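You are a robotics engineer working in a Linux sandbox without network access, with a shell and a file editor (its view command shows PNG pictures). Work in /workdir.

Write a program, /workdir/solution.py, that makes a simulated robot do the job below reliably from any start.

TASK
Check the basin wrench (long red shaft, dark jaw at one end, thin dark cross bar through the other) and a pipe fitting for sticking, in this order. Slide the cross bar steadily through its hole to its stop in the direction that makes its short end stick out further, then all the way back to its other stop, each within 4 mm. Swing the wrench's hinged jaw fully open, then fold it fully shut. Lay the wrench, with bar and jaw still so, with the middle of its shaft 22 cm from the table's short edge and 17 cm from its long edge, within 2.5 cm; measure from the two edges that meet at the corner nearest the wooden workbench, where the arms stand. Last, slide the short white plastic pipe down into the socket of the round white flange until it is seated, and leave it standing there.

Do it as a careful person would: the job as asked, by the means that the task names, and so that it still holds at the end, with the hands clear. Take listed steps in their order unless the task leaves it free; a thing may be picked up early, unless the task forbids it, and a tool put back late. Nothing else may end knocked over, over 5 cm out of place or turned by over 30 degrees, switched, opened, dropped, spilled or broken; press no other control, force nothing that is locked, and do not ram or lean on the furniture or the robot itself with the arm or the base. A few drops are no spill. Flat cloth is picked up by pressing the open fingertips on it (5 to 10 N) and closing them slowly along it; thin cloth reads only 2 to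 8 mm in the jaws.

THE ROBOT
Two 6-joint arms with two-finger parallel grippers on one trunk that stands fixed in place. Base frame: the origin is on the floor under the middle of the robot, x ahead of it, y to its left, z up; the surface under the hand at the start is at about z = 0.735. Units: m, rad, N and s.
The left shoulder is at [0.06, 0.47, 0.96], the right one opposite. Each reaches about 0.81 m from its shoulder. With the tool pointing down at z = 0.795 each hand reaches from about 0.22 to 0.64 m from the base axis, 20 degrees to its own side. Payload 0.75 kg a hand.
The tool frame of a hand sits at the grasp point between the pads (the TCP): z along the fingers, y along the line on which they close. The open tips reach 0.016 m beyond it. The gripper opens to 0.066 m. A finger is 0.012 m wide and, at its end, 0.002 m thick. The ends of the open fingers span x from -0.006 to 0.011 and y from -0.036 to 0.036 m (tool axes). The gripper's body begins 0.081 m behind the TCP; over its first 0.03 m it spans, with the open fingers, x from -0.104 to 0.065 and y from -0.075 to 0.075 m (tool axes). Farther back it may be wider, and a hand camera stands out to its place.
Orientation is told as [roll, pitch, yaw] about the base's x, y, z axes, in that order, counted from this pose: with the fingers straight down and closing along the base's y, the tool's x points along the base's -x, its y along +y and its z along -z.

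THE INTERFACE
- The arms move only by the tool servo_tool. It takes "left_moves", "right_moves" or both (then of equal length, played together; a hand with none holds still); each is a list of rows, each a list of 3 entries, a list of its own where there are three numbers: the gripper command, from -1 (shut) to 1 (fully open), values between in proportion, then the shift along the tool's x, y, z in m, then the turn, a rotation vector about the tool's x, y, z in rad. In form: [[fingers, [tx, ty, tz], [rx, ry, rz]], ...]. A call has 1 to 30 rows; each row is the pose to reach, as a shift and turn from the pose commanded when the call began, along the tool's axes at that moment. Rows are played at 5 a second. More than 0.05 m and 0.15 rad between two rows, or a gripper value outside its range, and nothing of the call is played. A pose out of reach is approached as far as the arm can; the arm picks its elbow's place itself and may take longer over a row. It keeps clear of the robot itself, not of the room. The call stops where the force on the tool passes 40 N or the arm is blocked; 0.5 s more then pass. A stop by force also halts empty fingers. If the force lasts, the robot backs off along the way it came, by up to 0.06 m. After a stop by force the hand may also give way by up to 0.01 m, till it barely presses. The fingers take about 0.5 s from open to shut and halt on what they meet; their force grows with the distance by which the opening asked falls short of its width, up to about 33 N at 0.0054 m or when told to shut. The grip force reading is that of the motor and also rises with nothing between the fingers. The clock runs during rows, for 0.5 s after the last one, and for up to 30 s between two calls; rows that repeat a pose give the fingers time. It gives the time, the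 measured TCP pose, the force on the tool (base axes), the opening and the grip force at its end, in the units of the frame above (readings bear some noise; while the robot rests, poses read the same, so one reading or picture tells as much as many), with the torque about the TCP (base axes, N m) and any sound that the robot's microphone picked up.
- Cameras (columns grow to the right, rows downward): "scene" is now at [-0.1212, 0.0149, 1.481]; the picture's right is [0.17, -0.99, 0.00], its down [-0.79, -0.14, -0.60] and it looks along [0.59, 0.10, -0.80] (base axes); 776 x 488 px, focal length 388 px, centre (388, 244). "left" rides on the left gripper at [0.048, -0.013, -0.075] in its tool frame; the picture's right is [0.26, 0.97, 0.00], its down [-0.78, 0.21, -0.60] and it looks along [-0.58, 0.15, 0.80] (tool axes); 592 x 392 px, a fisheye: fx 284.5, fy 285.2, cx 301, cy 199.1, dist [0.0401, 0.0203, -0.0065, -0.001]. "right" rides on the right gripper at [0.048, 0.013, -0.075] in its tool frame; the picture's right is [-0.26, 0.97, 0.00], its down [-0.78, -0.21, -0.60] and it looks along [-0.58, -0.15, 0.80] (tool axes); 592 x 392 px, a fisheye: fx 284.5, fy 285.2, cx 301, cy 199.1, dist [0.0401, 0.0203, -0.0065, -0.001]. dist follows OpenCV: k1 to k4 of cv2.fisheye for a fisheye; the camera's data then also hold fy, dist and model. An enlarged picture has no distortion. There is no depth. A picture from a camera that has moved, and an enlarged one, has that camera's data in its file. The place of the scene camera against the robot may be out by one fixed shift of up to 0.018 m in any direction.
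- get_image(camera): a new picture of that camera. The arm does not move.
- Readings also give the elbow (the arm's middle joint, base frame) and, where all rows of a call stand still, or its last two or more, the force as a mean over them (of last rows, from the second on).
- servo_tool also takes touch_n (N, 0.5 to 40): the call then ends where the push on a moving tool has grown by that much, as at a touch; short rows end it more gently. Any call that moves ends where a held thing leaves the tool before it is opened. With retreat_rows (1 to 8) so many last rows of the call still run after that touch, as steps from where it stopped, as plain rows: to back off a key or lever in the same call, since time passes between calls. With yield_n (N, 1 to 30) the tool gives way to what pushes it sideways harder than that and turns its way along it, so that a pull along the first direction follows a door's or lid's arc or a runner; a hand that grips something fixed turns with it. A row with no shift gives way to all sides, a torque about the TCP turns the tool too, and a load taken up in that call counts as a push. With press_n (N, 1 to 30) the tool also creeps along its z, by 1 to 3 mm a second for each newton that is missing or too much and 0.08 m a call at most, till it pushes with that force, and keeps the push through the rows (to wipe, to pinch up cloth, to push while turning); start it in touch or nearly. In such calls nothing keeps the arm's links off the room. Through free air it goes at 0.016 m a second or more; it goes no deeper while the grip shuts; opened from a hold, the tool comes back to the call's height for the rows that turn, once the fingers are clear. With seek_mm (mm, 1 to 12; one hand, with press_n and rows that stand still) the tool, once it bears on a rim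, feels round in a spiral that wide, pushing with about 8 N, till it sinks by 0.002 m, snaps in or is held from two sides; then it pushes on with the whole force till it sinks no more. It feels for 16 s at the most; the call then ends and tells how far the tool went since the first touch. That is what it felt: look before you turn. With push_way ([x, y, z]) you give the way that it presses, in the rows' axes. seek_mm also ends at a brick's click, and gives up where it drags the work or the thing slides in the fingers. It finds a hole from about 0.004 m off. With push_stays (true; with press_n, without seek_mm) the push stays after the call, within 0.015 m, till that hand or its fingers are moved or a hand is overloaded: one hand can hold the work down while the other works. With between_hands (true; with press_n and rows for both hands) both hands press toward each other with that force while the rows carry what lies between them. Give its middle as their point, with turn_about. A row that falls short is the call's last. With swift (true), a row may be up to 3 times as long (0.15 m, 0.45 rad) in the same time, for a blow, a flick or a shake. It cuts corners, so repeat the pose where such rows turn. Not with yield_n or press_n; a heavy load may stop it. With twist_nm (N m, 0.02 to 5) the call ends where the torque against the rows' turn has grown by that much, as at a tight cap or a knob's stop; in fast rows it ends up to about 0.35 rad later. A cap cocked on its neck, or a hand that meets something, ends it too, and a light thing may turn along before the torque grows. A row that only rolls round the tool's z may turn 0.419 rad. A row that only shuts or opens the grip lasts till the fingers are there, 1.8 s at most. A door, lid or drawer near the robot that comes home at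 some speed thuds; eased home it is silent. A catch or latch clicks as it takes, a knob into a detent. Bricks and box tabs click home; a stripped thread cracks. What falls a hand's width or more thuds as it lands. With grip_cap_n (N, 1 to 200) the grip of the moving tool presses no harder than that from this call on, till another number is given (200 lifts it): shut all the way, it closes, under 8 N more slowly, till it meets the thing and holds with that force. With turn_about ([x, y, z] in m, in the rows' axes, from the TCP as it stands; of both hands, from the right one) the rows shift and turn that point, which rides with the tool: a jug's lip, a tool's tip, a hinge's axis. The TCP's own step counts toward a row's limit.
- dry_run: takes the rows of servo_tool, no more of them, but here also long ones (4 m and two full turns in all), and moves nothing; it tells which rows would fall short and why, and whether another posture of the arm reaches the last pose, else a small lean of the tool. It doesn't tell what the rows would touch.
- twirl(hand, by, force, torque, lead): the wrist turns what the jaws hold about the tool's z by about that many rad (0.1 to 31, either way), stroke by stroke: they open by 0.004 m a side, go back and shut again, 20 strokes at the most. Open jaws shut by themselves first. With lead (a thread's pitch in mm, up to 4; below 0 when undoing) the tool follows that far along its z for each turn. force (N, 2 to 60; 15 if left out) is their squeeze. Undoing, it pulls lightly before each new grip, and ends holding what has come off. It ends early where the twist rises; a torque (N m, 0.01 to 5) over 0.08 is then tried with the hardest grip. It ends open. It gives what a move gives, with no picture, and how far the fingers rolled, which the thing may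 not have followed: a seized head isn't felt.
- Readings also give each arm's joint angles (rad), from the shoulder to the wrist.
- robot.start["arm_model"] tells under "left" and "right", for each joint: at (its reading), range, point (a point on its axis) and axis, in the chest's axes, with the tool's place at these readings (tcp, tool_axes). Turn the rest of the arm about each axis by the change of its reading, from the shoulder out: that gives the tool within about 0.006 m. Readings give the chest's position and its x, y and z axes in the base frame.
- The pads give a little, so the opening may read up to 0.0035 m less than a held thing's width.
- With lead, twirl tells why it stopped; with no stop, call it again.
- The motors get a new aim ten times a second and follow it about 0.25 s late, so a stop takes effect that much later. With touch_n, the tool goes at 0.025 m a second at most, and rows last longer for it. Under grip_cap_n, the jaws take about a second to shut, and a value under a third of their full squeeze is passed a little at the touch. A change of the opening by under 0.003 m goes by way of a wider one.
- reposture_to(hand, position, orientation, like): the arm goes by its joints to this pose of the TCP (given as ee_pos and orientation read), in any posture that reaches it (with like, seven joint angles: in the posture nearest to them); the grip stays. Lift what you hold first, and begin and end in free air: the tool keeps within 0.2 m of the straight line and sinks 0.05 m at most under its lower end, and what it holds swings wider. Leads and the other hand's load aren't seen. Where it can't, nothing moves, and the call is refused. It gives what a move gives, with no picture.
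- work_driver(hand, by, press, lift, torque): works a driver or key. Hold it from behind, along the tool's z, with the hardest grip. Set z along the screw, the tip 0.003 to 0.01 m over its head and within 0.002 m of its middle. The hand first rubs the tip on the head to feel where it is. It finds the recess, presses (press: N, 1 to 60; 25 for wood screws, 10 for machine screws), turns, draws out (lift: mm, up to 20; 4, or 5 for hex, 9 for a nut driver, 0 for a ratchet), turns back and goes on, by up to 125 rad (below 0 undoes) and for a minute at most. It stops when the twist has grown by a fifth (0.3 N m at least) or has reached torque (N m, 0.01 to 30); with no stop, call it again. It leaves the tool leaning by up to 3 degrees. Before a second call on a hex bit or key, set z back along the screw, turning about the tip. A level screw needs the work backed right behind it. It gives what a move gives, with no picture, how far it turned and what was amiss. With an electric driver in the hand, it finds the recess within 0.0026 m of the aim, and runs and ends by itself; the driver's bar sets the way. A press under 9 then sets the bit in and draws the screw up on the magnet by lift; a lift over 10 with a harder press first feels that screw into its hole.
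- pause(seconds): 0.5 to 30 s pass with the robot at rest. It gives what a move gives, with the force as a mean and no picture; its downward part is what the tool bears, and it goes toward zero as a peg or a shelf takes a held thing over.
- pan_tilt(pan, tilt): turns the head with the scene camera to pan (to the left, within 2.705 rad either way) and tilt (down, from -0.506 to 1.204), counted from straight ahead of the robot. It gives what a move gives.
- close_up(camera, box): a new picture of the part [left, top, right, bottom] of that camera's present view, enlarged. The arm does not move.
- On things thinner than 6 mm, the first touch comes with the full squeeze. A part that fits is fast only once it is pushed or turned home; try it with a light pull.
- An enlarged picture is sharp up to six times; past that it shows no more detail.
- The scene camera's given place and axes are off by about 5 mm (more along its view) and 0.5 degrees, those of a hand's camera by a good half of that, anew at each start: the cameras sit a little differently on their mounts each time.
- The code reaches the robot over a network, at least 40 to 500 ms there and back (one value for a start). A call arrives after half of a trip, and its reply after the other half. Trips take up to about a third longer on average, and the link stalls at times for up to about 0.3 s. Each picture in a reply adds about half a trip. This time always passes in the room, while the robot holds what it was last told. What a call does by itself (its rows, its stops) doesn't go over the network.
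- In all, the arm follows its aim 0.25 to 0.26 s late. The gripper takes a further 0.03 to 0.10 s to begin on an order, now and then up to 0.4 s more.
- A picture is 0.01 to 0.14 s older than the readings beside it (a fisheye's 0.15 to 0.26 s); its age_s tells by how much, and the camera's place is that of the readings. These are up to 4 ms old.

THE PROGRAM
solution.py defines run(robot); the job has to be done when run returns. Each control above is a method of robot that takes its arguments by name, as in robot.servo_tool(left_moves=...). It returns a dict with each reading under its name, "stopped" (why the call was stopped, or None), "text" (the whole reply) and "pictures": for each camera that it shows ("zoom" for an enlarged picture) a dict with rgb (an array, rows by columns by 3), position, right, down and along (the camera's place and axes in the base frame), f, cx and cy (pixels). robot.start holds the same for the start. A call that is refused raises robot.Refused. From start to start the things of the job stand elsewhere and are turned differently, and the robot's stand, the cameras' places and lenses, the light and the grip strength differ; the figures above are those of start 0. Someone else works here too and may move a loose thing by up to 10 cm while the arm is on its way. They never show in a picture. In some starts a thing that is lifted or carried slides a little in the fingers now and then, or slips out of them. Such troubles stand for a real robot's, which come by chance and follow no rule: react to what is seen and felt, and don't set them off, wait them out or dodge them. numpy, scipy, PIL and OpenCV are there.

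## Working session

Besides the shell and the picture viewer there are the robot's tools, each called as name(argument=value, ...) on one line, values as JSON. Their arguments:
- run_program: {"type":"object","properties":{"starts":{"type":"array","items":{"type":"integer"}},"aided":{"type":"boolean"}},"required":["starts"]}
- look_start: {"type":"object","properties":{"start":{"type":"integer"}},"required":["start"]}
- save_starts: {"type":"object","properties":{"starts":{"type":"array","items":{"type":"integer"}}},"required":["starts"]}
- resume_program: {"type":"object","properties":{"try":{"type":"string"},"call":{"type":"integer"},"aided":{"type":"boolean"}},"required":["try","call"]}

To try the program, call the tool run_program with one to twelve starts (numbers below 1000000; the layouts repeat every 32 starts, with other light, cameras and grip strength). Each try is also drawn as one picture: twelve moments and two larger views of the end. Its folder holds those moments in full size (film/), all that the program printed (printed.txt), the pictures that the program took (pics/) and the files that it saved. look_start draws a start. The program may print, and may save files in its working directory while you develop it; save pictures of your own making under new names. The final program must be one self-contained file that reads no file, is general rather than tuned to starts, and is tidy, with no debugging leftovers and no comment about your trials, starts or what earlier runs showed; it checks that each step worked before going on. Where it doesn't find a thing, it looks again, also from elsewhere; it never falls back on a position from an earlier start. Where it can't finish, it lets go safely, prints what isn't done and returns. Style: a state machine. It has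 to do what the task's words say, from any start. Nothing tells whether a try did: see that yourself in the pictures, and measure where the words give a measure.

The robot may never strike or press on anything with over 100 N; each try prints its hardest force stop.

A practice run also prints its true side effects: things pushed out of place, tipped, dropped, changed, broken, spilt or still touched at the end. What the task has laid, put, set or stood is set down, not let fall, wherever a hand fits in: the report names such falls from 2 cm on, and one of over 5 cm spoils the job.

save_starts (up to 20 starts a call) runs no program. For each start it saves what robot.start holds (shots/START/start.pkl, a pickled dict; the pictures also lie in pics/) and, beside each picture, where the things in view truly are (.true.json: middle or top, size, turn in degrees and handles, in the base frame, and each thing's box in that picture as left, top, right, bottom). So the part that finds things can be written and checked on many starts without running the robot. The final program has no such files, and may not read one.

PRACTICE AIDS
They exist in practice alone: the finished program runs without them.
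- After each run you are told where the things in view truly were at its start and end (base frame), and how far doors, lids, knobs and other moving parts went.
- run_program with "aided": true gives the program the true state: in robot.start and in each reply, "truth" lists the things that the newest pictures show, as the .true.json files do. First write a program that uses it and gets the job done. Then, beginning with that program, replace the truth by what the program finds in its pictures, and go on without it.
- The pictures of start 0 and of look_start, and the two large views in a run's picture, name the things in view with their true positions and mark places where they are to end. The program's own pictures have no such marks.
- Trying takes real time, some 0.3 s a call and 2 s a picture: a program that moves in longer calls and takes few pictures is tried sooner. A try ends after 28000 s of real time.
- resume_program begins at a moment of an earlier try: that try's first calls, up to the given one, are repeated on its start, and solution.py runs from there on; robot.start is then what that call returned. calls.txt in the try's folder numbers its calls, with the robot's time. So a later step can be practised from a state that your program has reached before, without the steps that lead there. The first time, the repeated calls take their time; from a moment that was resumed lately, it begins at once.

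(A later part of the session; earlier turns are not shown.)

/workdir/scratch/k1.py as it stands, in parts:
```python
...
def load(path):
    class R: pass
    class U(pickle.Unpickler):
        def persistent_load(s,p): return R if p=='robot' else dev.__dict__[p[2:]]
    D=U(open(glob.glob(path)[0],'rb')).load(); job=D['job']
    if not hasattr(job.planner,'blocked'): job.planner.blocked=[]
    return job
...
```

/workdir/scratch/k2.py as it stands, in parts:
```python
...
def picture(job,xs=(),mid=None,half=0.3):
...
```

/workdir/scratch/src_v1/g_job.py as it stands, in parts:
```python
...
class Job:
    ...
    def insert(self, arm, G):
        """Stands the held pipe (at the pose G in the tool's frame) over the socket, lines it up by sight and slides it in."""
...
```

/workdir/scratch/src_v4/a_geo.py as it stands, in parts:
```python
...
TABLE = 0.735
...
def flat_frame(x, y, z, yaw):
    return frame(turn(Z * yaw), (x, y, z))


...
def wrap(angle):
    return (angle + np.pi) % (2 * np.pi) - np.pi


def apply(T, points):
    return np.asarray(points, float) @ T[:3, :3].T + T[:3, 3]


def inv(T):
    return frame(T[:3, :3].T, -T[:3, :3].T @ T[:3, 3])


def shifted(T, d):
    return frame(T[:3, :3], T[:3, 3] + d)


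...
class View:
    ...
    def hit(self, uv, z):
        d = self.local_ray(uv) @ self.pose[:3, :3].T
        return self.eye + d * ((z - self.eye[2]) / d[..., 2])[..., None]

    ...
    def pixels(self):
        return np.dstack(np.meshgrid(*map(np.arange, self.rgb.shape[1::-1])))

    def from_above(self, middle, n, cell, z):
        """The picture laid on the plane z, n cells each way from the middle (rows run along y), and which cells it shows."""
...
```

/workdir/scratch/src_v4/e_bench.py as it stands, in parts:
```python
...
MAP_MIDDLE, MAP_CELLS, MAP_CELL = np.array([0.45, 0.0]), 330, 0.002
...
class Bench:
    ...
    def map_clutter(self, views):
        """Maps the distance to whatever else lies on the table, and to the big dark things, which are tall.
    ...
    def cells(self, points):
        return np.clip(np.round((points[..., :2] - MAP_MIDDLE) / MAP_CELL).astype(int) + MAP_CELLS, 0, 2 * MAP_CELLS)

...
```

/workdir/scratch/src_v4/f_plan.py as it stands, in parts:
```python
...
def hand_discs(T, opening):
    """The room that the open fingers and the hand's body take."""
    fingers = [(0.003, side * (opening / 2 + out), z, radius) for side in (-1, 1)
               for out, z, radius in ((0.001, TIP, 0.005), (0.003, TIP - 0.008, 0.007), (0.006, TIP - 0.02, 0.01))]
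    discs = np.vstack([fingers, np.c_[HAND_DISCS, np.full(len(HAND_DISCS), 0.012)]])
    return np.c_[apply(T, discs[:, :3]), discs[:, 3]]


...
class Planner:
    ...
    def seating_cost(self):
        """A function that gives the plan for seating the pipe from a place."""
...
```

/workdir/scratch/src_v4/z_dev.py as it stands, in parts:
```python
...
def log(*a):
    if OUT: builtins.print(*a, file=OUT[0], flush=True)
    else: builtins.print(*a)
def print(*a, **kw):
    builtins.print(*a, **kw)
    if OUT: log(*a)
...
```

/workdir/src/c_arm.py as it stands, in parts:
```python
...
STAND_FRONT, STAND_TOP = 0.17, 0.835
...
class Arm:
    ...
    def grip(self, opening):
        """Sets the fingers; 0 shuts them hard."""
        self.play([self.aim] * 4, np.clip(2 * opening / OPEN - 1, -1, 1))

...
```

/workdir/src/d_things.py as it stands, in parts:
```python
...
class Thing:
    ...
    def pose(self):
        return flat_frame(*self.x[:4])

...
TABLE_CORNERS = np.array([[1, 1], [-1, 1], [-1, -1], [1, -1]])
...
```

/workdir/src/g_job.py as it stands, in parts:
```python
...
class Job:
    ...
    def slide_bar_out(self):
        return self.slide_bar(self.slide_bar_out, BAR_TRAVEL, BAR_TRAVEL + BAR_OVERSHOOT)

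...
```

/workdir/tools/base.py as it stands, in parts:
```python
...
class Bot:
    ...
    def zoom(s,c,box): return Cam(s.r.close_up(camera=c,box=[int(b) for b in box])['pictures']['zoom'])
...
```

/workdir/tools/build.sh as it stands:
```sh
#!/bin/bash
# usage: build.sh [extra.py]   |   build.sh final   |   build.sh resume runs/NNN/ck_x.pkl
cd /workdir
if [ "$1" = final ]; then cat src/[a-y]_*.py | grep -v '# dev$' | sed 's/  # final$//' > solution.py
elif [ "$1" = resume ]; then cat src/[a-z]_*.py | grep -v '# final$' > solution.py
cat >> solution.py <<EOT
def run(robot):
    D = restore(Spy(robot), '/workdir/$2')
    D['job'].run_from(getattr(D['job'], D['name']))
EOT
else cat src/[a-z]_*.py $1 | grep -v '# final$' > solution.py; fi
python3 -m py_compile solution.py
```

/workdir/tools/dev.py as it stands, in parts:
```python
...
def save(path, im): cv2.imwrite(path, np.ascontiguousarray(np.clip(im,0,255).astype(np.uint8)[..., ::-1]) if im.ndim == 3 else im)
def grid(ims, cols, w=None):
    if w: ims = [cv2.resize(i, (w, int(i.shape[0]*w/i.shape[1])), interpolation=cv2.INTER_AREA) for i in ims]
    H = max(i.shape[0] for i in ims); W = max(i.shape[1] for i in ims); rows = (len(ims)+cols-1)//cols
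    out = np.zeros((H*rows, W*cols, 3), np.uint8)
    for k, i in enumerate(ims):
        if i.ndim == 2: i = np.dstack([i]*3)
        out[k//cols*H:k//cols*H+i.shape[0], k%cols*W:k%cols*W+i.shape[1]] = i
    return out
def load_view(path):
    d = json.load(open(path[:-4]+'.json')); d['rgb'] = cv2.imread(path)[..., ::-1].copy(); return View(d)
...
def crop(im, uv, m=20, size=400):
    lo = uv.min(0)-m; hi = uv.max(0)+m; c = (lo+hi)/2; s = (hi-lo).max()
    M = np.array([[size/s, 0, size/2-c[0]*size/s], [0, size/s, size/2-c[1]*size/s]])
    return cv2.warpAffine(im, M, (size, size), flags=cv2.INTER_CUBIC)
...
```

```bash
cd /workdir; tail -3 solution.py; sed -n '178,282p' runs/035_start13/trace.txt | grep -v close_up | cut -c1-150 | awk 'NR%1==0' | head -90
```

```text
    return D
def run(robot):
    robot.pause(seconds=1)
178 servo_tool {} t=422.3 right p=[0.4387, -0.0802, 0.7883] o=[0.042, -0.543, 1.293] F=[12.1, 10.2, -9.4] T=[0.08, -0.1, -0.1] w=0.02 g=24.1 
179 servo_tool {} t=429.3 right p=[0.4442, 0.0703, 0.8533] o=[0.381, 0.93, -1.266] F=[-10.9, -12.8, 5.7] T=[-0.04, -0.03, 0.24] w=0.02 g=24.0 
180 servo_tool {} t=431.3 right p=[0.4425, 0.085, 0.8547] o=[-0.065, 1.017, -1.798] F=[-12.4, -14.6, 4.8] T=[0.1, 0.14, 0.16] w=0.02 g=24.0 
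181 servo_tool {} t=432.6 right p=[0.4412, 0.086, 0.8583] o=[-0.069, 1.025, -1.798] F=[4.8, 5.8, -8.8] T=[0.01, -0.07, -0.31] w=0.02 g=23.6 
183 servo_tool {} t=436.7 right p=[0.4402, 0.0771, 0.8492] o=[-0.08, 0.747, -1.81] F=[-15.5, -17.2, 1.5] T=[0.21, -0.14, -0.16] w=0.02 g=23.7 
184 servo_tool {} t=438.1 right p=[0.4409, 0.0777, 0.8427] o=[-0.075, 0.743, -1.806] F=[-10.2, -13.3, 4.2] T=[-0.22, 0.12, 0.22] w=0.02 g=23.9 
186 servo_tool {} t=442.1 right p=[0.4413, 0.0784, 0.8355] o=[-0.079, 0.817, -1.805] F=[16.6, 18.2, -7.4] T=[-0.19, 0.18, 0.25] w=0.02 g=24.2 
188 servo_tool {} t=445.6 right p=[0.4414, 0.0778, 0.869] o=[-0.075, 0.822, -1.803] F=[-1.0, -0.5, -9.5] T=[0.16, -0.14, -0.23] w=0.02 g=24.0 
189 servo_tool {} t=447.7 right p=[0.4434, 0.0858, 0.8565] o=[-0.093, 1.021, -1.819] F=[2.1, 4.3, 2.5] T=[-0.04, -0.1, -0.02] w=0.02 g=23.6 
191 servo_tool {} t=451.9 right p=[0.4431, 0.0798, 0.8489] o=[-0.077, 0.749, -1.805] F=[-16.1, -18.7, 1.5] T=[0.21, -0.14, -0.2] w=0.02 g=23.8 
192 servo_tool {} t=453.4 right p=[0.4439, 0.0785, 0.8418] o=[-0.063, 0.736, -1.794] F=[-1.6, -2.8, 4.4] T=[-0.11, 0.31, 0.13] w=0.02 g=24.4 
194 servo_tool {} t=457.4 right p=[0.4431, 0.0777, 0.8864] o=[-0.058, 0.736, -1.791] F=[-0.2, -0.3, -9.1] T=[0.23, -0.16, -0.17] w=0.02 g=23.6 
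195 servo_tool {} t=464.3 right p=[0.4489, -0.0328, 0.8091] o=[0.506, -0.346, 0.365] F=[13.8, 13.8, -7.4] T=[-0.15, 0.22, 0.18] w=0.0199 g=24.1 
196 servo_tool {} t=468.4 right p=[0.4369, -0.083, 0.7826] o=[0.051, -0.538, 1.281] F=[2.7, 1.5, 4.3] T=[0.01, 0.32, 0.07] w=0.0199 g=23.6 
197 servo_tool {} t=469.8 right p=[0.4378, -0.0827, 0.7858] o=[0.051, -0.541, 1.272] F=[8.1, 7.5, -8.6] T=[0.09, -0.22, -0.21] w=0.0199 g=23.8 
198 servo_tool {} t=473.3 right p=[0.4386, -0.0813, 0.7525] o=[0.045, -0.545, 1.283] F=[-13.0, -11.2, 8.9] T=[0.02, -0.28, -0.24] w=0.0199 g=23.4 
199 servo_tool {} t=474.6 right p=[0.4386, -0.0811, 0.7524] o=[0.045, -0.543, 1.283] F=[2.1, 0.3, -1.5] T=[0.04, 0.31, 0.14] w=0.0199 g=24.6 
200 servo_tool {} t=476.4 right p=[0.4387, -0.0811, 0.7525] o=[0.043, -0.543, 1.284] F=[3.5, 2.0, -2.2] T=[0.02, 0.32, 0.1] w=0.0351 g=0.1 
201 servo_tool {} t=478.6 right p=[0.44, -0.0829, 0.8071] o=[0.035, -0.536, 1.287] F=[-2.1, -0.3, -8.6] T=[0.09, -0.24, -0.17] w=0.0351 g=0.0 
202 servo_tool {} t=480.9 right p=[0.4399, -0.0822, 0.808] o=[0.033, -0.537, 1.292] F=[-0.9, 1.2, 0.0] T=[-0.04, -0.15, -0.01] w=0.0657 g=0.1 
203 servo_tool {} t=485.9 right p=[0.3012, -0.5456, 1.0487] o=[0.026, 0.03, 0.002] F=[12.4, -2.7, 4.1] T=[0.01, -0.38, -0.04] w=0.0657 g=0.1 
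211 servo_tool {} t=498.5 right p=[0.4344, -0.083, 0.8015] o=[0.056, -0.527, 1.248] F=[-10.4, -9.2, 4.7] T=[-0.09, 0.01, 0.12] w=0.0657 g=0.0 
213 servo_tool {} t=501.3 right p=[0.4342, -0.0825, 0.8012] o=[0.053, -0.525, 1.251] F=[-5.4, -5.3, 3.5] T=[-0.02, 0.25, 0.09] w=0.0419 g=0.2 
214 servo_tool {} t=502.8 right p=[0.4376, -0.0832, 0.7803] o=[0.051, -0.531, 1.27] F=[-10.5, -8.0, 5.6] T=[-0.11, 0.17, 0.16] w=0.0419 g=0.2 
215 servo_tool {} t=504.3 right p=[0.4392, -0.0823, 0.77] o=[0.05, -0.536, 1.267] F=[-10.9, -8.2, 6.0] T=[-0.07, 0.25, 0.2] w=0.0419 g=0.1 
216 servo_tool {} t=505.8 right p=[0.4401, -0.0818, 0.7616] o=[0.051, -0.537, 1.265] F=[-9.5, -7.8, 5.9] T=[-0.09, 0.2, 0.19] w=0.0419 g=0.1 
217 servo_tool {} t=507.3 right p=[0.4394, -0.082, 0.7538] o=[0.052, -0.539, 1.265] F=[-0.2, -1.9, 5.7] T=[-0.09, 0.28, 0.23] w=0.0419 g=0.1 
218 servo_tool {} t=509.2 right p=[0.4394, -0.0817, 0.7537] o=[0.052, -0.541, 1.267] F=[-5.2, -4.9, 6.8] T=[-0.06, -0.11, 0.02] w=0.0204 g=24.3 
219 servo_tool {} t=511.5 right p=[0.4403, -0.0811, 0.793] o=[0.051, -0.548, 1.271] F=[11.9, 10.0, -9.5] T=[0.1, -0.24, -0.21] w=0.0204 g=23.7 
220 servo_tool {} t=518.6 right p=[0.4465, 0.0738, 0.8539] o=[0.37, 0.937, -1.281] F=[-11.8, -13.4, 4.8] T=[0.11, 0.2, 0.24] w=0.0201 g=23.5 
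221 servo_tool {} t=520.7 right p=[0.4442, 0.0867, 0.8551] o=[-0.073, 1.019, -1.808] F=[-10.7, -11.8, 5.1] T=[-0.03, -0.01, 0.17] w=0.0201 g=23.7 
222 servo_tool {} t=522.1 right p=[0.4445, 0.0882, 0.8628] o=[-0.07, 1.03, -1.805] F=[-0.5, -0.3, -7.1] T=[-0.01, -0.11, -0.34] w=0.0201 g=23.8 
224 servo_tool {} t=526.2 right p=[0.4434, 0.076, 0.8513] o=[-0.075, 0.742, -1.81] F=[-15.4, -17.1, 2.2] T=[0.18, -0.12, -0.19] w=0.0201 g=23.7 
225 servo_tool {} t=527.7 right p=[0.4438, 0.0771, 0.8426] o=[-0.079, 0.742, -1.81] F=[-14.2, -16.2, 4.1] T=[-0.23, 0.16, 0.22] w=0.0201 g=24.0 
227 servo_tool {} t=530.1 right p=[0.4444, 0.0779, 0.8438] o=[-0.031, 0.688, -1.777] F=[-6.7, -9.5, 2.0] T=[-0.1, 0.2, 0.09] w=0.0201 g=24.2 
229 servo_tool {} t=534.1 right p=[0.4462, 0.0795, 0.8358] o=[-0.03, 0.759, -1.777] F=[17.4, 19.3, -8.1] T=[-0.24, 0.17, 0.21] w=0.0201 g=24.3 
231 servo_tool {} t=537.5 right p=[0.4491, 0.079, 0.8708] o=[-0.026, 0.766, -1.775] F=[-2.1, -0.9, -8.3] T=[0.21, -0.11, -0.2] w=0.0201 g=24.2 
232 servo_tool {} t=539.4 right p=[0.4462, 0.0881, 0.8564] o=[-0.04, 0.957, -1.784] F=[2.7, 3.7, 3.9] T=[-0.07, 0.1, 0.26] w=0.0201 g=23.8 
234 servo_tool {} t=543.1 right p=[0.4486, 0.0872, 0.8982] o=[-0.028, 0.958, -1.775] F=[-1.4, -0.2, -8.8] T=[0.11, -0.15, -0.27] w=0.0201 g=23.7 
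235 servo_tool {} t=550.0 right p=[0.4473, -0.0519, 0.8059] o=[0.353, -0.517, 0.698] F=[12.0, 11.1, -7.9] T=[0.01, 0.26, 0.04] w=0.0201 g=23.8 
236 servo_tool {} t=552.9 right p=[0.4376, -0.0836, 0.7823] o=[0.052, -0.534, 1.26] F=[-1.5, -1.3, 3.8] T=[0.09, -0.22, -0.18] w=0.0201 g=23.7 
237 servo_tool {} t=554.2 right p=[0.4378, -0.0829, 0.7821] o=[0.058, -0.539, 1.266] F=[-12.2, -8.0, 3.9] T=[0.0, -0.32, -0.11] w=0.0201 g=23.8 
238 servo_tool {} t=557.5 right p=[0.4406, -0.0804, 0.7538] o=[0.052, -0.548, 1.267] F=[-10.4, -8.1, 9.1] T=[0.07, 0.2, 0.22] w=0.0201 g=24.1 
239 servo_tool {} t=558.8 right p=[0.4407, -0.0794, 0.7543] o=[0.052, -0.552, 1.271] F=[-2.7, -2.2, 0.4] T=[-0.04, 0.18, 0.18] w=0.0201 g=23.9 
240 servo_tool {} t=561.5 right p=[0.441, -0.0791, 0.7547] o=[0.052, -0.553, 1.271] F=[-2.8, -2.2, 1.5] T=[-0.05, -0.31, -0.04] w=0.0351 g=0.0 
241 servo_tool {} t=563.6 right p=[0.4427, -0.0794, 0.8103] o=[0.045, -0.548, 1.274] F=[-1.7, -0.6, -9.1] T=[0.1, -0.22, -0.19] w=0.0351 g=0.1 
242 servo_tool {} t=565.9 right p=[0.443, -0.0789, 0.8112] o=[0.045, -0.552, 1.276] F=[-2.0, 0.1, -0.1] T=[-0.07, -0.2, -0.09] w=0.0658 g=0.1 
243 servo_tool {} t=571.0 right p=[0.3009, -0.546, 1.0475] o=[0.023, 0.026, 0.002] F=[11.6, -3.1, 4.4] T=[-0.01, -0.35, 0.01] w=0.0658 g=0.1 
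251 servo_tool {} t=583.7 right p=[0.4379, -0.0813, 0.808] o=[0.255, -0.684, 1.065] F=[-11.8, -8.9, 4.3] T=[0.04, 0.06, -0.06] w=0.0658 g=0.1 
253 servo_tool {} t=586.5 right p=[0.4382, -0.0812, 0.8078] o=[0.255, -0.68, 1.063] F=[-10.3, -7.5, 5.0] T=[0.02, -0.1, -0.18] w=0.0419 g=0.0 
254 servo_tool {} t=587.9 right p=[0.4424, -0.0809, 0.7863] o=[0.255, -0.689, 1.131] F=[-11.5, -6.8, 5.2] T=[-0.17, -0.25, -0.14] w=0.0419 g=0.1 
255 servo_tool {} t=589.4 right p=[0.4451, -0.0815, 0.7778] o=[0.251, -0.689, 1.129] F=[-9.2, -7.7, 6.3] T=[0.04, 0.19, 0.26] w=0.0419 g=0.1 
256 servo_tool {} t=591.1 right p=[0.4445, -0.0785, 0.7742] o=[0.239, -0.703, 1.148] F=[-10.7, -5.7, 11.4] T=[-0.55, -0.37, -0.05] w=0.0414 g=0.2 
257 servo_tool {} t=592.3 right p=[0.4418, -0.0797, 0.765] o=[0.258, -0.695, 1.131] F=[1.6, 3.6, 5.1] T=[-0.21, -0.12, -0.01] w=0.0414 g=0.0 
258 servo_tool {} t=593.9 right p=[0.4427, -0.0799, 0.7593] o=[0.26, -0.693, 1.129] F=[-13.8, -8.3, 11.0] T=[-0.3, -0.22, -0.17] w=0.0409 g=0.1 
259 servo_tool {} t=595.8 right p=[0.4438, -0.0807, 0.757] o=[0.262, -0.693, 1.126] F=[-11.5, -6.5, 9.7] T=[-0.18, -0.18, -0.07] w=0.0205 g=23.8 
260 servo_tool {} t=598.1 right p=[0.4438, -0.0816, 0.7905] o=[0.271, -0.689, 1.121] F=[12.2, 9.3, -9.9] T=[-0.06, -0.21, -0.27] w=0.0205 g=23.8 
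261 servo_tool {} t=605.2 right p=[0.465, 0.0681, 0.8509] o=[-0.058, 0.808, -2.553] F=[-10.0, -17.2, 3.9] T=[-0.13, 0.16, -0.23] w=0.0204 g=23.7 
262 servo_tool {} t=606.5 right p=[0.4632, 0.0731, 0.8523] o=[0.003, 0.831, -2.468] F=[-8.4, -13.8, 3.4] T=[-0.16, 0.11, -0.19] w=0.0204 g=24.3 
263 servo_tool {} t=607.8 right p=[0.4643, 0.0751, 0.8601] o=[0.014, 0.836, -2.463] F=[1.5, 1.1, -7.9] T=[0.11, -0.02, 0.1] w=0.0204 g=24.5 
265 servo_tool {} t=612.1 right p=[0.4556, 0.0736, 0.8467] o=[-0.005, 0.566, -2.464] F=[-12.3, -18.9, 0.5] T=[0.13, -0.18, 0.05] w=0.0204 g=23.6 
266 servo_tool {} t=613.5 right p=[0.4553, 0.0757, 0.8439] o=[-0.009, 0.573, -2.468] F=[-6.8, -13.5, 2.7] T=[-0.22, 0.21, -0.1] w=0.0204 g=24.1 
268 servo_tool {} t=615.6 right p=[0.456, 0.0747, 0.8425] o=[0.004, 0.571, -2.463] F=[-11.9, -21.3, 0.8] T=[0.28, -0.1, 0.08] w=0.0204 g=23.9 
270 servo_tool {} t=619.5 right p=[0.4567, 0.0755, 0.834] o=[0.007, 0.642, -2.464] F=[16.2, 24.5, -5.3] T=[-0.23, 0.21, -0.09] w=0.0204 g=24.2 
272 servo_tool {} t=623.4 right p=[0.4527, 0.0663, 0.8288] o=[0.014, 0.855, -2.475] F=[10.8, 17.2, -8.7] T=[-0.2, 0.08, -0.24] w=0.0204 g=23.8 
273 servo_tool {} t=626.8 right p=[0.4518, 0.0667, 0.8148] o=[0.023, 0.862, -2.463] F=[-4.4, -5.0, 10.6] T=[-0.26, 0.1, -0.28] w=0.0204 g=23.9 
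274 servo_tool {} t=628.1 right p=[0.4517, 0.0667, 0.8147] o=[0.023, 0.857, -2.461] F=[-2.2, -3.0, -0.6] T=[-0.06, 0.01, -0.11] w=0.0204 g=23.7 
275 servo_tool {} t=629.9 right p=[0.4522, 0.0664, 0.8152] o=[0.023, 0.857, -2.466] F=[-2.5, -8.6, -0.6] T=[0.19, -0.03, 0.24] w=0.0453 g=0.1 
276 servo_tool {} t=632.0 right p=[0.4229, 0.0401, 0.8561] o=[0.021, 0.873, -2.47] F=[8.3, 13.8, -9.4] T=[0.18, 0.03, 0.25] w=0.0453 g=0.1 
277 servo_tool {} t=633.9 right p=[0.4225, 0.0396, 0.8566] o=[0.026, 0.873, -2.468] F=[8.6, 12.5, -9.3] T=[0.16, 0.05, 0.22] w=0.0662 g=0.1 
278 servo_tool {} t=636.0 right p=[0.4166, 0.0401, 0.9264] o=[0.023, 0.855, -2.465] F=[1.4, 3.5, -7.0] T=[-0.27, -0.06, -0.2] w=0.0662 g=0.1 
279 servo_tool {} t=643.2 right p=[0.4237, -0.4873, 1.0254] o=[-0.248, 0.035, 0.908] F=[14.5, 0.9, 1.8] T=[-0.05, -0.29, 0.12] w=0.0662 g=0.0 
280 servo_tool {} t=646.5 right p=[0.3021, -0.5452, 1.0473] o=[0.021, 0.033, 0.007] F=[10.9, -3.1, 4.8] T=[-0.11, -0.16, 0.02] w=0.0662 g=0.1 
```

resume_program(try="035_start13", call=242, aided=true)

```text
start 13: the program ran to its end; ended at 560 s after 1 calls; force stops 0; side effects: none; picture: runs/042_start13/film.png
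truly, at the start (base frame, m): wrench cross bar middle [0.231, 0.023, 0.744], slid to 0.008 (shut 0.0, open 0.03); wrench jaw middle [0.45, 0.19, 0.746], turned to 0.2 degrees (shut 0.0, open 60.0); basin wrench middle [0.342, 0.094, 0.745], turned 46.0 degrees; white pipe stub middle [0.438, -0.064, 0.746], turned -138.0 degrees; socket flange middle [0.438, 0.071, 0.751], turned 30.0 degrees; brad box middle [0.569, 0.353, 0.746], turned 108.0 degrees; bagged supply tube middle [0.344, 0.286, 0.745], turned 43.0 degrees; solder spool middle [0.645, 0.325, 0.756], turned 5.0 degrees; large roller wheel middle [0.501, 0.14, 0.747], turned to 0.7 degrees (shut 0.0, open 360.0); torpedo level middle [0.647, 0.234, 0.747], turned 136.0 degrees; spline roller middle [0.59, 0.135, 0.747], turned -3.0 degrees; square key middle [0.544, -0.14, 0.742], turned -56.0 degrees; rubber stopper middle [0.539, -0.167, 0.746], turned 45.0 degrees; bagged drain plug middle [0.73, 0.245, 0.775], turned -45.0 degrees; large screwdriver middle [0.604, 0.193, 0.748], turned 153.0 degrees; steel coupler middle [0.569, -0.141, 0.744], turned 45.0 degrees
truly, at the end (base frame, m): wrench cross bar middle [0.347, -0.057, 0.744], slid to 0.0 (shut 0.0, open 0.03); wrench jaw middle [0.376, 0.218, 0.746], turned to 0.1 degrees (shut 0.0, open 60.0); basin wrench middle [0.375, 0.074, 0.745], turned 95.0 degrees; white pipe stub middle [0.446, -0.062, 0.746], turned -106.0 degrees; socket flange middle [0.442, 0.079, 0.751], turned 30.0 degrees; rubber eraser block middle [0.517, -0.142, 0.747], turned 35.0 degrees; square key middle [0.544, -0.14, 0.742], turned -56.0 degrees; dark nut middle [0.552, -0.13, 0.741], turned 45.0 degrees; rubber stopper middle [0.539, -0.167, 0.746], turned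 45.0 degrees; carpenter pencil middle [0.569, -0.104, 0.741], turned 27.0 degrees; brass slug middle [0.565, -0.121, 0.741], turned 45.0 degrees; steel coupler middle [0.569, -0.141, 0.744], turned 45.0 degrees; rubber washer middle [0.587, -0.12, 0.74], turned 45.0 degrees; large socket middle [0.601, -0.108, 0.748], turned 45.0 degrees; midget wrench pouch middle [0.587, 0.056, 0.738], turned 44.0 degrees; amber screwdriver middle [0.603, -0.039, 0.751], turned -134.0 degrees
truly, parts that move: wrench cross bar slides from 0 (shut) to 30 (open) mm: 8 at the start, 0 to 8 on the way, 0 at the end; wrench jaw turns from 0 (shut) to 60 (open) degrees: 0.2 at the start, 0.1 to 0.2 on the way, 0.1 at the end; large roller wheel turns from 0 (shut) to 360 (open) degrees: 0.7 at the start, 0.7 to 0.7 on the way, 0.7 at the end; small roller wheel turns from 0 (shut) to 360 (open) degrees: 0.4 at the start, 0.4 to 0.4 on the way, 0.4 at the end; left tool box latch turns from 0 (shut) to 100 (open) degrees: 84 at the start, 84 to 84 on the way, 84 at the end
```

resume_program(try="035_start13", call=259, aided=true)

```text
start 13: the program ran to its end; ended at 590 s after 1 calls; force stops 0; side effects: emery strip tipped; emery strip was pushed out of place; pvc stub is still touched; picture: runs/043_start13/film.png
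truly, at the start (base frame, m): wrench cross bar middle [0.231, 0.023, 0.744], slid to 0.008 (shut 0.0, open 0.03); wrench jaw middle [0.45, 0.19, 0.746], turned to 0.2 degrees (shut 0.0, open 60.0); basin wrench middle [0.342, 0.094, 0.745], turned 46.0 degrees; white pipe stub middle [0.438, -0.064, 0.746], turned -138.0 degrees; socket flange middle [0.438, 0.071, 0.751], turned 30.0 degrees; brad box middle [0.569, 0.353, 0.746], turned 108.0 degrees; bagged supply tube middle [0.344, 0.286, 0.745], turned 43.0 degrees; solder spool middle [0.645, 0.325, 0.756], turned 5.0 degrees; large roller wheel middle [0.501, 0.14, 0.747], turned to 0.7 degrees (shut 0.0, open 360.0); torpedo level middle [0.647, 0.234, 0.747], turned 136.0 degrees; spline roller middle [0.59, 0.135, 0.747], turned -3.0 degrees; square key middle [0.544, -0.14, 0.742], turned -56.0 degrees; rubber stopper middle [0.539, -0.167, 0.746], turned 45.0 degrees; bagged drain plug middle [0.73, 0.245, 0.775], turned -45.0 degrees; large screwdriver middle [0.604, 0.193, 0.748], turned 153.0 degrees; steel coupler middle [0.569, -0.141, 0.744], turned 45.0 degrees
truly, at the end (base frame, m): wrench cross bar middle [0.347, -0.057, 0.744], slid to 0.0 (shut 0.0, open 0.03); wrench jaw middle [0.376, 0.218, 0.746], turned to 0.1 degrees (shut 0.0, open 60.0); basin wrench middle [0.375, 0.074, 0.745], turned 95.0 degrees; white pipe stub middle [0.448, -0.062, 0.746], turned -106.0 degrees; socket flange middle [0.442, 0.079, 0.751], turned 30.0 degrees; rubber stopper middle [0.541, -0.169, 0.746], turned 45.0 degrees; midget wrench pouch middle [0.587, 0.056, 0.738], turned 44.0 degrees; half-inch wrench middle [0.655, -0.007, 0.741], turned 45.0 degrees; thin wrench middle [0.661, -0.018,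 0.745], turned 42.0 degrees; large roller wheel middle [0.501, 0.14, 0.747], turned to 0.7 degrees (shut 0.0, open 360.0); medium wrench middle [0.673, -0.024, 0.742], turned 45.0 degrees; pocket screwdriver middle [0.667, -0.195, 0.744], turned 41.0 degrees; tote tray middle [0.698, -0.074, 0.763], turned 48.0 degrees; green cap middle [0.634, -0.246, 0.744], turned 45.0 degrees; spline roller middle [0.59, 0.135, 0.747], turned -3.0 degrees; broken sanding pad middle [0.733, -0.141, 0.742], turned 46.0 degrees
truly, parts that move: wrench cross bar slides from 0 (shut) to 30 (open) mm: 8 at the start, 0 to 8 on the way, 0 at the end; wrench jaw turns from 0 (shut) to 60 (open) degrees: 0.2 at the start, 0.1 to 0.2 on the way, 0.1 at the end; large roller wheel turns from 0 (shut) to 360 (open) degrees: 0.7 at the start, 0.7 to 0.7 on the way, 0.7 at the end; left tool box latch turns from 0 (shut) to 100 (open) degrees: 84 at the start, 84 to 84 on the way, 84 at the end
```

```bash
cd /workdir; tools/build.sh; ls runs/043_start13 runs/043_start13/film; cat scratch/k1.py; cat scratch/k2.py; python3 -c "
from PIL import Image
im=Image.open('runs/043_start13/film.png'); print(im.size)
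w,h=im.size
im.crop((0,int(h*0.55),w,h)).save('scratch/v.png')"
```

```text
runs/043_start13:
calls.txt
film
film.png
printed.txt
solution.py

runs/043_start13/film:
00_556s.png
01_556s.png
02_556s.png
03_586s.png
04_586s.png
05_586s.png
06_586s.png
07_586s.png
08_586s.png
09_590s.png
10_590s.png
11_590s.png
import sys; sys.path.insert(0,'tools')
import dev
from dev import *
def load(path):
    class R: pass
    class U(pickle.Unpickler):
        def persistent_load(s,p): return R if p=='robot' else dev.__dict__[p[2:]]
    D=U(open(glob.glob(path)[0],'rb')).load(); job=D['job']
    if not hasattr(job.planner,'blocked'): job.planner.blocked=[]
    return job
if __name__=='__main__':
    job=load(sys.argv[1]); p=job.planner
    t=time.time(); c,b=p.berth(job.flange_home); print(c,(b[:2]-job.bench.goal[:2])*1000,np.degrees(b[3]),p.passages(job.wrench,b),time.time()-t)
    for yaw in np.arange(-1.2,1.3,0.2):
        x=np.r_[job.bench.goal[:2],job.wrench.x[2],job.wrench.x[3]+yaw,job.wrench.x[4:]]; d=job.wrench.discs(x,top=False)
        print(round(np.degrees(x[3])),'clut %.1f exp %.1f flange %.1f pipe %.1f'%(job.bench.clutter_gap(d)*1000,job.bench.exposure(d),disc_gap(d,job.flange.discs())*1000,disc_gap(d,job.pipe.discs())*1000),[(round(float(a),2),b) for a,b in p.passages(job.wrench,x)])
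import sys; sys.path.insert(0,'tools'); sys.path.insert(0,'scratch')
import dev
from dev import *
from k1 import load
def picture(job,xs=(),mid=None,half=0.3):
    b=job.bench; mid=b.goal[:2] if mid is None else mid
    rgb,_=b.whole.from_above(MAP_MIDDLE,MAP_CELLS,MAP_CELL,TABLE); im=rgb.copy()
    k=3; im=cv2.resize(im,None,fx=k,fy=k,interpolation=cv2.INTER_CUBIC)
    for (dist,top),col in zip(b.clutter,((255,255,0),(255,0,255))):
        m=cv2.resize((dist<0).astype(np.uint8),None,fx=k,fy=k,interpolation=cv2.INTER_NEAREST)
        cv2.drawContours(im,cv2.findContours(m,cv2.RETR_LIST,cv2.CHAIN_APPROX_NONE)[0],-1,col,1)
    def px(p): return (((p[:2]-MAP_MIDDLE)/MAP_CELL+MAP_CELLS+0.5)*k).round().astype(int).tolist()
    for (th,x),col in zip(xs,itertools.cycle([(0,255,0),(0,128,255),(255,0,0)])):
        for d in th.discs(x): cv2.circle(im,px(d),int(d[3]/MAP_CELL*k),col,1)
    c=px(mid); h=int(half/MAP_CELL*k)
    return im[max(0,c[1]-h):c[1]+h,max(0,c[0]-h):c[0]+h][::-1]
if __name__=='__main__':
    job=load(sys.argv[1]); c,b=job.planner.berth(job.flange_home)
    o=b.copy(); o[3]=np.radians(70); o[:2]=job.bench.goal[:2]
    save('scratch/o.png',picture(job,[(job.wrench,b),(job.wrench,o)]))
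(1280, 1000)
```

View /workdir/scratch/v.png

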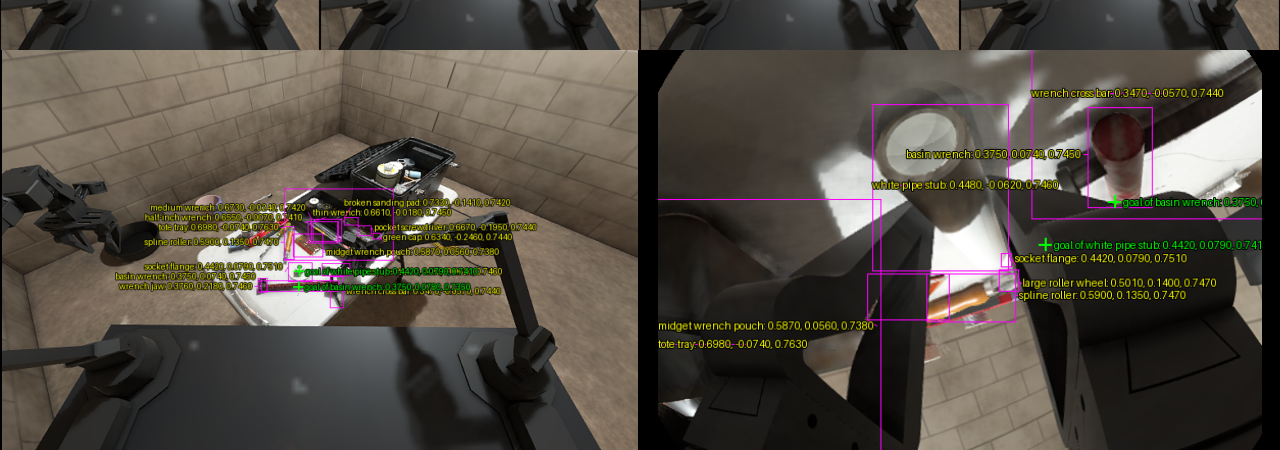

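```bash
cd /workdir; cat > scratch/t1.py <<'E'
import sys; sys.path.insert(0,'tools'); sys.path.insert(0,'scratch')
import dev
from dev import *
from k1 import load
from k2 import picture
job=load('runs/035_start13/ck_250_seat_pipe.pkl'); p=job.planner; b=job.bench
plan=p.seating_cost()(job.pipe.x)
T=job.pipe.pose@plan.hold
print(plan.cost, T.round(3))
d=hand_discs(T,plan.grip.opening)
c,r=b.cells(d).T
for (dist,top) in b.clutter:
    g=np.maximum(dist[r,c]-d[:,3], d[:,2]-TABLE-top); i=g.argmin(); print(top, g.min().round(4), d[i].round(3), dist[r,c][i])
tray=flat_frame(0.696,-0.073,0,np.radians(48))
loc=apply(inv(tray),d[:,:3]); out=(np.abs(loc[:,:2])-[0.23,0.116]).max(1)
for k in np.argsort(np.maximum(out,d[:,2]-TABLE-0.057))[:5]: print(k,d[k].round(3),out[k].round(4))
im=picture(job,[(job.pipe,job.pipe.x)],mid=np.array([0.55,-0.05]),half=0.3)[::-1].copy()
def px(q): return ((q[:2]-np.array([0.55,-0.05])+0.3)/MAP_CELL*3).round().astype(int).tolist()
cv2.polylines(im,[np.array([px(apply(tray,[a*0.23,bb*0.116,0])) for a,bb in TABLE_CORNERS])],True,(0,255,255),1)
for q in d: cv2.circle(im,px(q),int(q[3]/MAP_CELL*3),(255,0,0) if q[2]<TABLE+0.06 else (0,128,255),1)
save('scratch/o.png',im[::-1])
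E
python3 scratch/t1.py
```

```text
1.7477534532372208 [[-0.365 -0.923  0.125  0.441]
 [-0.679  0.355  0.642 -0.084]
 [-0.637  0.149 -0.756  0.758]
 [ 0.     0.     0.     1.   ]]
0.025 0.0046 [ 0.464 -0.099  0.755  0.01 ] 0.0145876
0.06 0.0244 [ 0.484 -0.172  0.798  0.012] 0.036399994
21 [ 0.484 -0.172  0.798  0.012] -0.0149
22 [ 0.454 -0.16   0.803  0.012] 0.0056
26 [ 0.47  -0.197  0.774  0.012] 0.013
27 [ 0.44  -0.185  0.779  0.012] 0.0245
16 [ 0.498 -0.146  0.822  0.012] -0.0176
```

View /workdir/scratch/o.png

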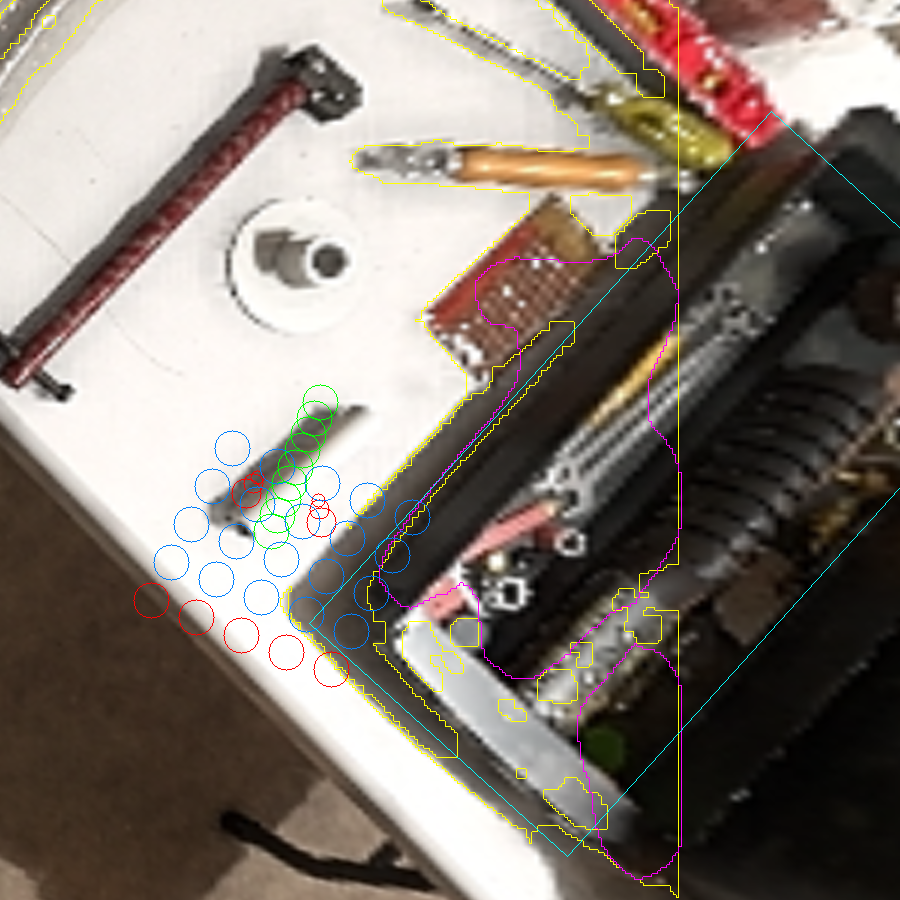

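```bash
cd /workdir; cat tools/dev.py; python3 - <<'E'
import pickle,glob,sys
sys.path.insert(0,'tools')
from dev import *
for r in sorted(glob.glob('runs/03[0-5]_*')+glob.glob('runs/02[5-9]_*')):
    try: L=pickle.load(open(r+'/log.pkl','rb'))
    except Exception as e: continue
    t=L[-1]['truth'] if L else {}
    print(r, t.get('tote tray') and (t['tote tray']['centre'],t['tote tray']['yaw']), t.get('folding table') and (t['folding table'].get('centre'),t['folding table'].get('top'),t['folding table']['yaw']), len(glob.glob(r+'/ck_*')))
E
```

```text
import sys, glob, json, os
for _f in sorted(glob.glob('/workdir/src/[a-z]_*.py')): exec(compile(''.join('\n' if l.endswith('# final\n') else l for l in open(_f)), _f, 'exec'))
def save(path, im): cv2.imwrite(path, np.ascontiguousarray(np.clip(im,0,255).astype(np.uint8)[..., ::-1]) if im.ndim == 3 else im)
def grid(ims, cols, w=None):
    if w: ims = [cv2.resize(i, (w, int(i.shape[0]*w/i.shape[1])), interpolation=cv2.INTER_AREA) for i in ims]
    H = max(i.shape[0] for i in ims); W = max(i.shape[1] for i in ims); rows = (len(ims)+cols-1)//cols
    out = np.zeros((H*rows, W*cols, 3), np.uint8)
    for k, i in enumerate(ims):
        if i.ndim == 2: i = np.dstack([i]*3)
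        out[k//cols*H:k//cols*H+i.shape[0], k%cols*W:k%cols*W+i.shape[1]] = i
    return out
def load_view(path):
    d = json.load(open(path[:-4]+'.json')); d['rgb'] = cv2.imread(path)[..., ::-1].copy(); return View(d)
def ortho(view, T, xr, yr, res):
    xs = np.arange(xr[0], xr[1], res); ys = np.arange(yr[1], yr[0], -res); A, B = np.meshgrid(xs, ys)
    uv = view.project(apply(T, np.dstack([A, B, 0*A]))).astype(np.float32)
    return cv2.remap(view.rgb, uv[..., 0], uv[..., 1], cv2.INTER_CUBIC)
def marks(view, fit, v=0, scale=1):
    im = cv2.resize(view.rgb, None, fx=scale, fy=scale, interpolation=cv2.INTER_CUBIC)
    for m, h in zip(fit.marks, fit.hit):
        if m[0] == v: cv2.circle(im, tuple(((m[1:3]+0.5)*scale*8-4).astype(int).tolist()), 8, (0, 255, 0) if h > 0.4 else (0, 80, 255), -1, cv2.LINE_AA, 3)
    return im
def crop(im, uv, m=20, size=400):
    lo = uv.min(0)-m; hi = uv.max(0)+m; c = (lo+hi)/2; s = (hi-lo).max()
    M = np.array([[size/s, 0, size/2-c[0]*size/s], [0, size/s, size/2-c[1]*size/s]])
    return cv2.warpAffine(im, M, (size, size), flags=cv2.INTER_CUBIC)
def views_of(run, key='views'):
    D = pickle.load(open(f'/workdir/runs/{run}/log.pkl','rb')); out = []
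    for d in D[key]:
        v = View.__new__(View); v.__dict__.update(d); v.white = whiteness(v.rgb); out.append(v)
    return out, D

_PICS = {}
def records(run, kind=None, name=None):
    """Kept records of a run, with their views loaded."""
    run = sorted(glob.glob(f'/workdir/runs/{run}*'))[0]
    out = []
    if run not in _PICS:
        _PICS[run] = [(p, json.load(open(p[:-4] + '.json'))) for p in sorted(glob.glob(run + '/pics/*zoom.png'))]
    for r in pickle.load(open(run + '/log.pkl', 'rb')):
        if (kind and r['kind'] != kind) or (name and r.get('name') != name): continue
        views = []
        for m in r['views']:
            v = View.__new__(View); v.__dict__.update(m); v.features = None; v.rgb = None
            for p, j in _PICS[run]:
                if abs(j['f'] - m['f']) < 0.2 and norm(np.array(j['position']) - m['told'][:3, 3]) < 0.0003 and norm(np.array(j['along']) - m['told'][:3, 2]) < 0.002:
                    rgb = cv2.imread(p)[..., ::-1].copy()
                    if int(rgb.astype(np.int64).sum()) == m['sum']: v.rgb, v.path = rgb, p; break
            if v.rgb is None: continue
            if m['blind'] is not None: v.blind = np.unpackbits(m['blind'])[:v.rgb[..., 0].size].reshape(v.rgb.shape[:2]) > 0
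            views.append(v)
        out.append({**r, 'views': views, 'run': os.path.basename(run)})
    return out
runs/028_start18 None None 19
runs/028_start22 None None 26
runs/028_start3 ([0.732, -0.108, 0.763], 48.0) None 10
runs/030_start1 None None 12
runs/030_start18 None None 14
runs/030_start22 None None 14
runs/031_start2 None None 14
runs/031_start28 None (None, [0.55, -0.05, 0.735], -90.0) 14
runs/031_start5 None (None, [0.45, -0.6, 0.735], -90.0) 17
runs/031_start7 None None 12
runs/032_start10 ([0.732, -0.108, 0.763], 48.0) None 12
runs/032_start13 None None 13
runs/032_start16 None None 22
runs/032_start24 None None 24
runs/032_start31 None None 12
runs/032_start37 None (None, [0.45, -0.6, 0.735], -90.0) 12
runs/032_start4 None None 20
runs/032_start8 ([0.732, -0.108, 0.763], 48.0) None 12
runs/033_start24 None None 4
runs/034_start16 None None 4
runs/035_start11 None None 20
runs/035_start12 ([0.732, -0.108, 0.763], 48.0) None 25
runs/035_start13 ([0.696, -0.073, 0.763], 48.0) None 25
runs/035_start15 None None 18
runs/035_start17 None None 12
runs/035_start4 None None 12
```

```bash
cd /workdir; cat > scratch/t2.py <<'E'
import sys; sys.path.insert(0,'tools'); sys.path.insert(0,'scratch')
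import dev
from dev import *
from k1 import load
def setup(run):
    ck=sorted(glob.glob(f'runs/{run}/ck_*slide_bar_out.pkl'))[0]
    job=load(ck); b=job.bench
    pics=[(p,json.load(open(p[:-4]+'.json'))) for p in sorted(glob.glob(f'runs/{run}/pics/*zoom.png'))]
    scene=[(p,j) for p,j in pics if j['position'][2]>1.35]
    k=next(i for i in range(4,len(scene)-2) if all(scene[i+d][1]['f']<1100*scene[0][1]['f']/295 and scene[i+d][1]['f']>scene[0][1]['f']*2 for d in range(3)) and i>6)
    tiles=[]
    for p,j in scene[k:k+3]:
        v=load_view(p); v.pose=shifted(v.told,Z*b.lift); v.blind=v.hit(v.pixels(),STAND_TOP)[...,0]<STAND_FRONT+0.005; tiles.append(v)
    return job,tiles
def tray_of(b):
    a=wrap(2*(b.table.x[3]-np.radians(-45)))/2
    return flat_frame(*b.goal[:2],0,a)@flat_frame(0.322,-0.150,0,np.radians(48))
RUNS=['030_start1','030_start18','030_start22','031_start2','031_start28','031_start5','031_start7','032_start10','032_start13','032_start16','032_start24','032_start31','032_start37','032_start4','032_start8','035_start11','035_start12','035_start15','035_start17','028_start3']
if __name__=='__main__':
    ims=[]
    for run in RUNS[int(sys.argv[1]):int(sys.argv[2])]:
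        job,tiles=setup(run); b=job.bench
        b.map_clutter(tiles)
        rgb=np.zeros((661,661,3),np.uint8)
        for v in tiles[::-1]:
            r,s=v.from_above(MAP_MIDDLE,MAP_CELLS,MAP_CELL,TABLE); rgb[s]=r[s]
        im=cv2.resize(rgb,None,fx=2,fy=2,interpolation=cv2.INTER_CUBIC)
        for (dist,top),col in zip(b.clutter,((255,255,0),(255,0,255))):
            m=cv2.resize((dist<0).astype(np.uint8),None,fx=2,fy=2,interpolation=cv2.INTER_NEAREST)
            cv2.drawContours(im,cv2.findContours(m,cv2.RETR_LIST,cv2.CHAIN_APPROX_NONE)[0],-1,col,1)
        def px(p): return (((p[:2]-MAP_MIDDLE)/MAP_CELL+MAP_CELLS+0.5)*2).round().astype(int).tolist()
        tray=tray_of(b)
        cv2.polylines(im,[np.array([px(apply(tray,[a*0.23,c*0.116,0])) for a,c in TABLE_CORNERS])],True,(0,255,255),1)
        c=px((b.goal[:2]+tray[:2,3])/2); h=250
        ims.append(cv2.copyMakeBorder(im,300,300,300,300,0)[c[1]+300-h:c[1]+300+h,c[0]+300-h:c[0]+300+h][::-1])
    save('scratch/o.png',grid(ims,3))
E
python3 scratch/t2.py 0 9
```

```text
(no output)
```

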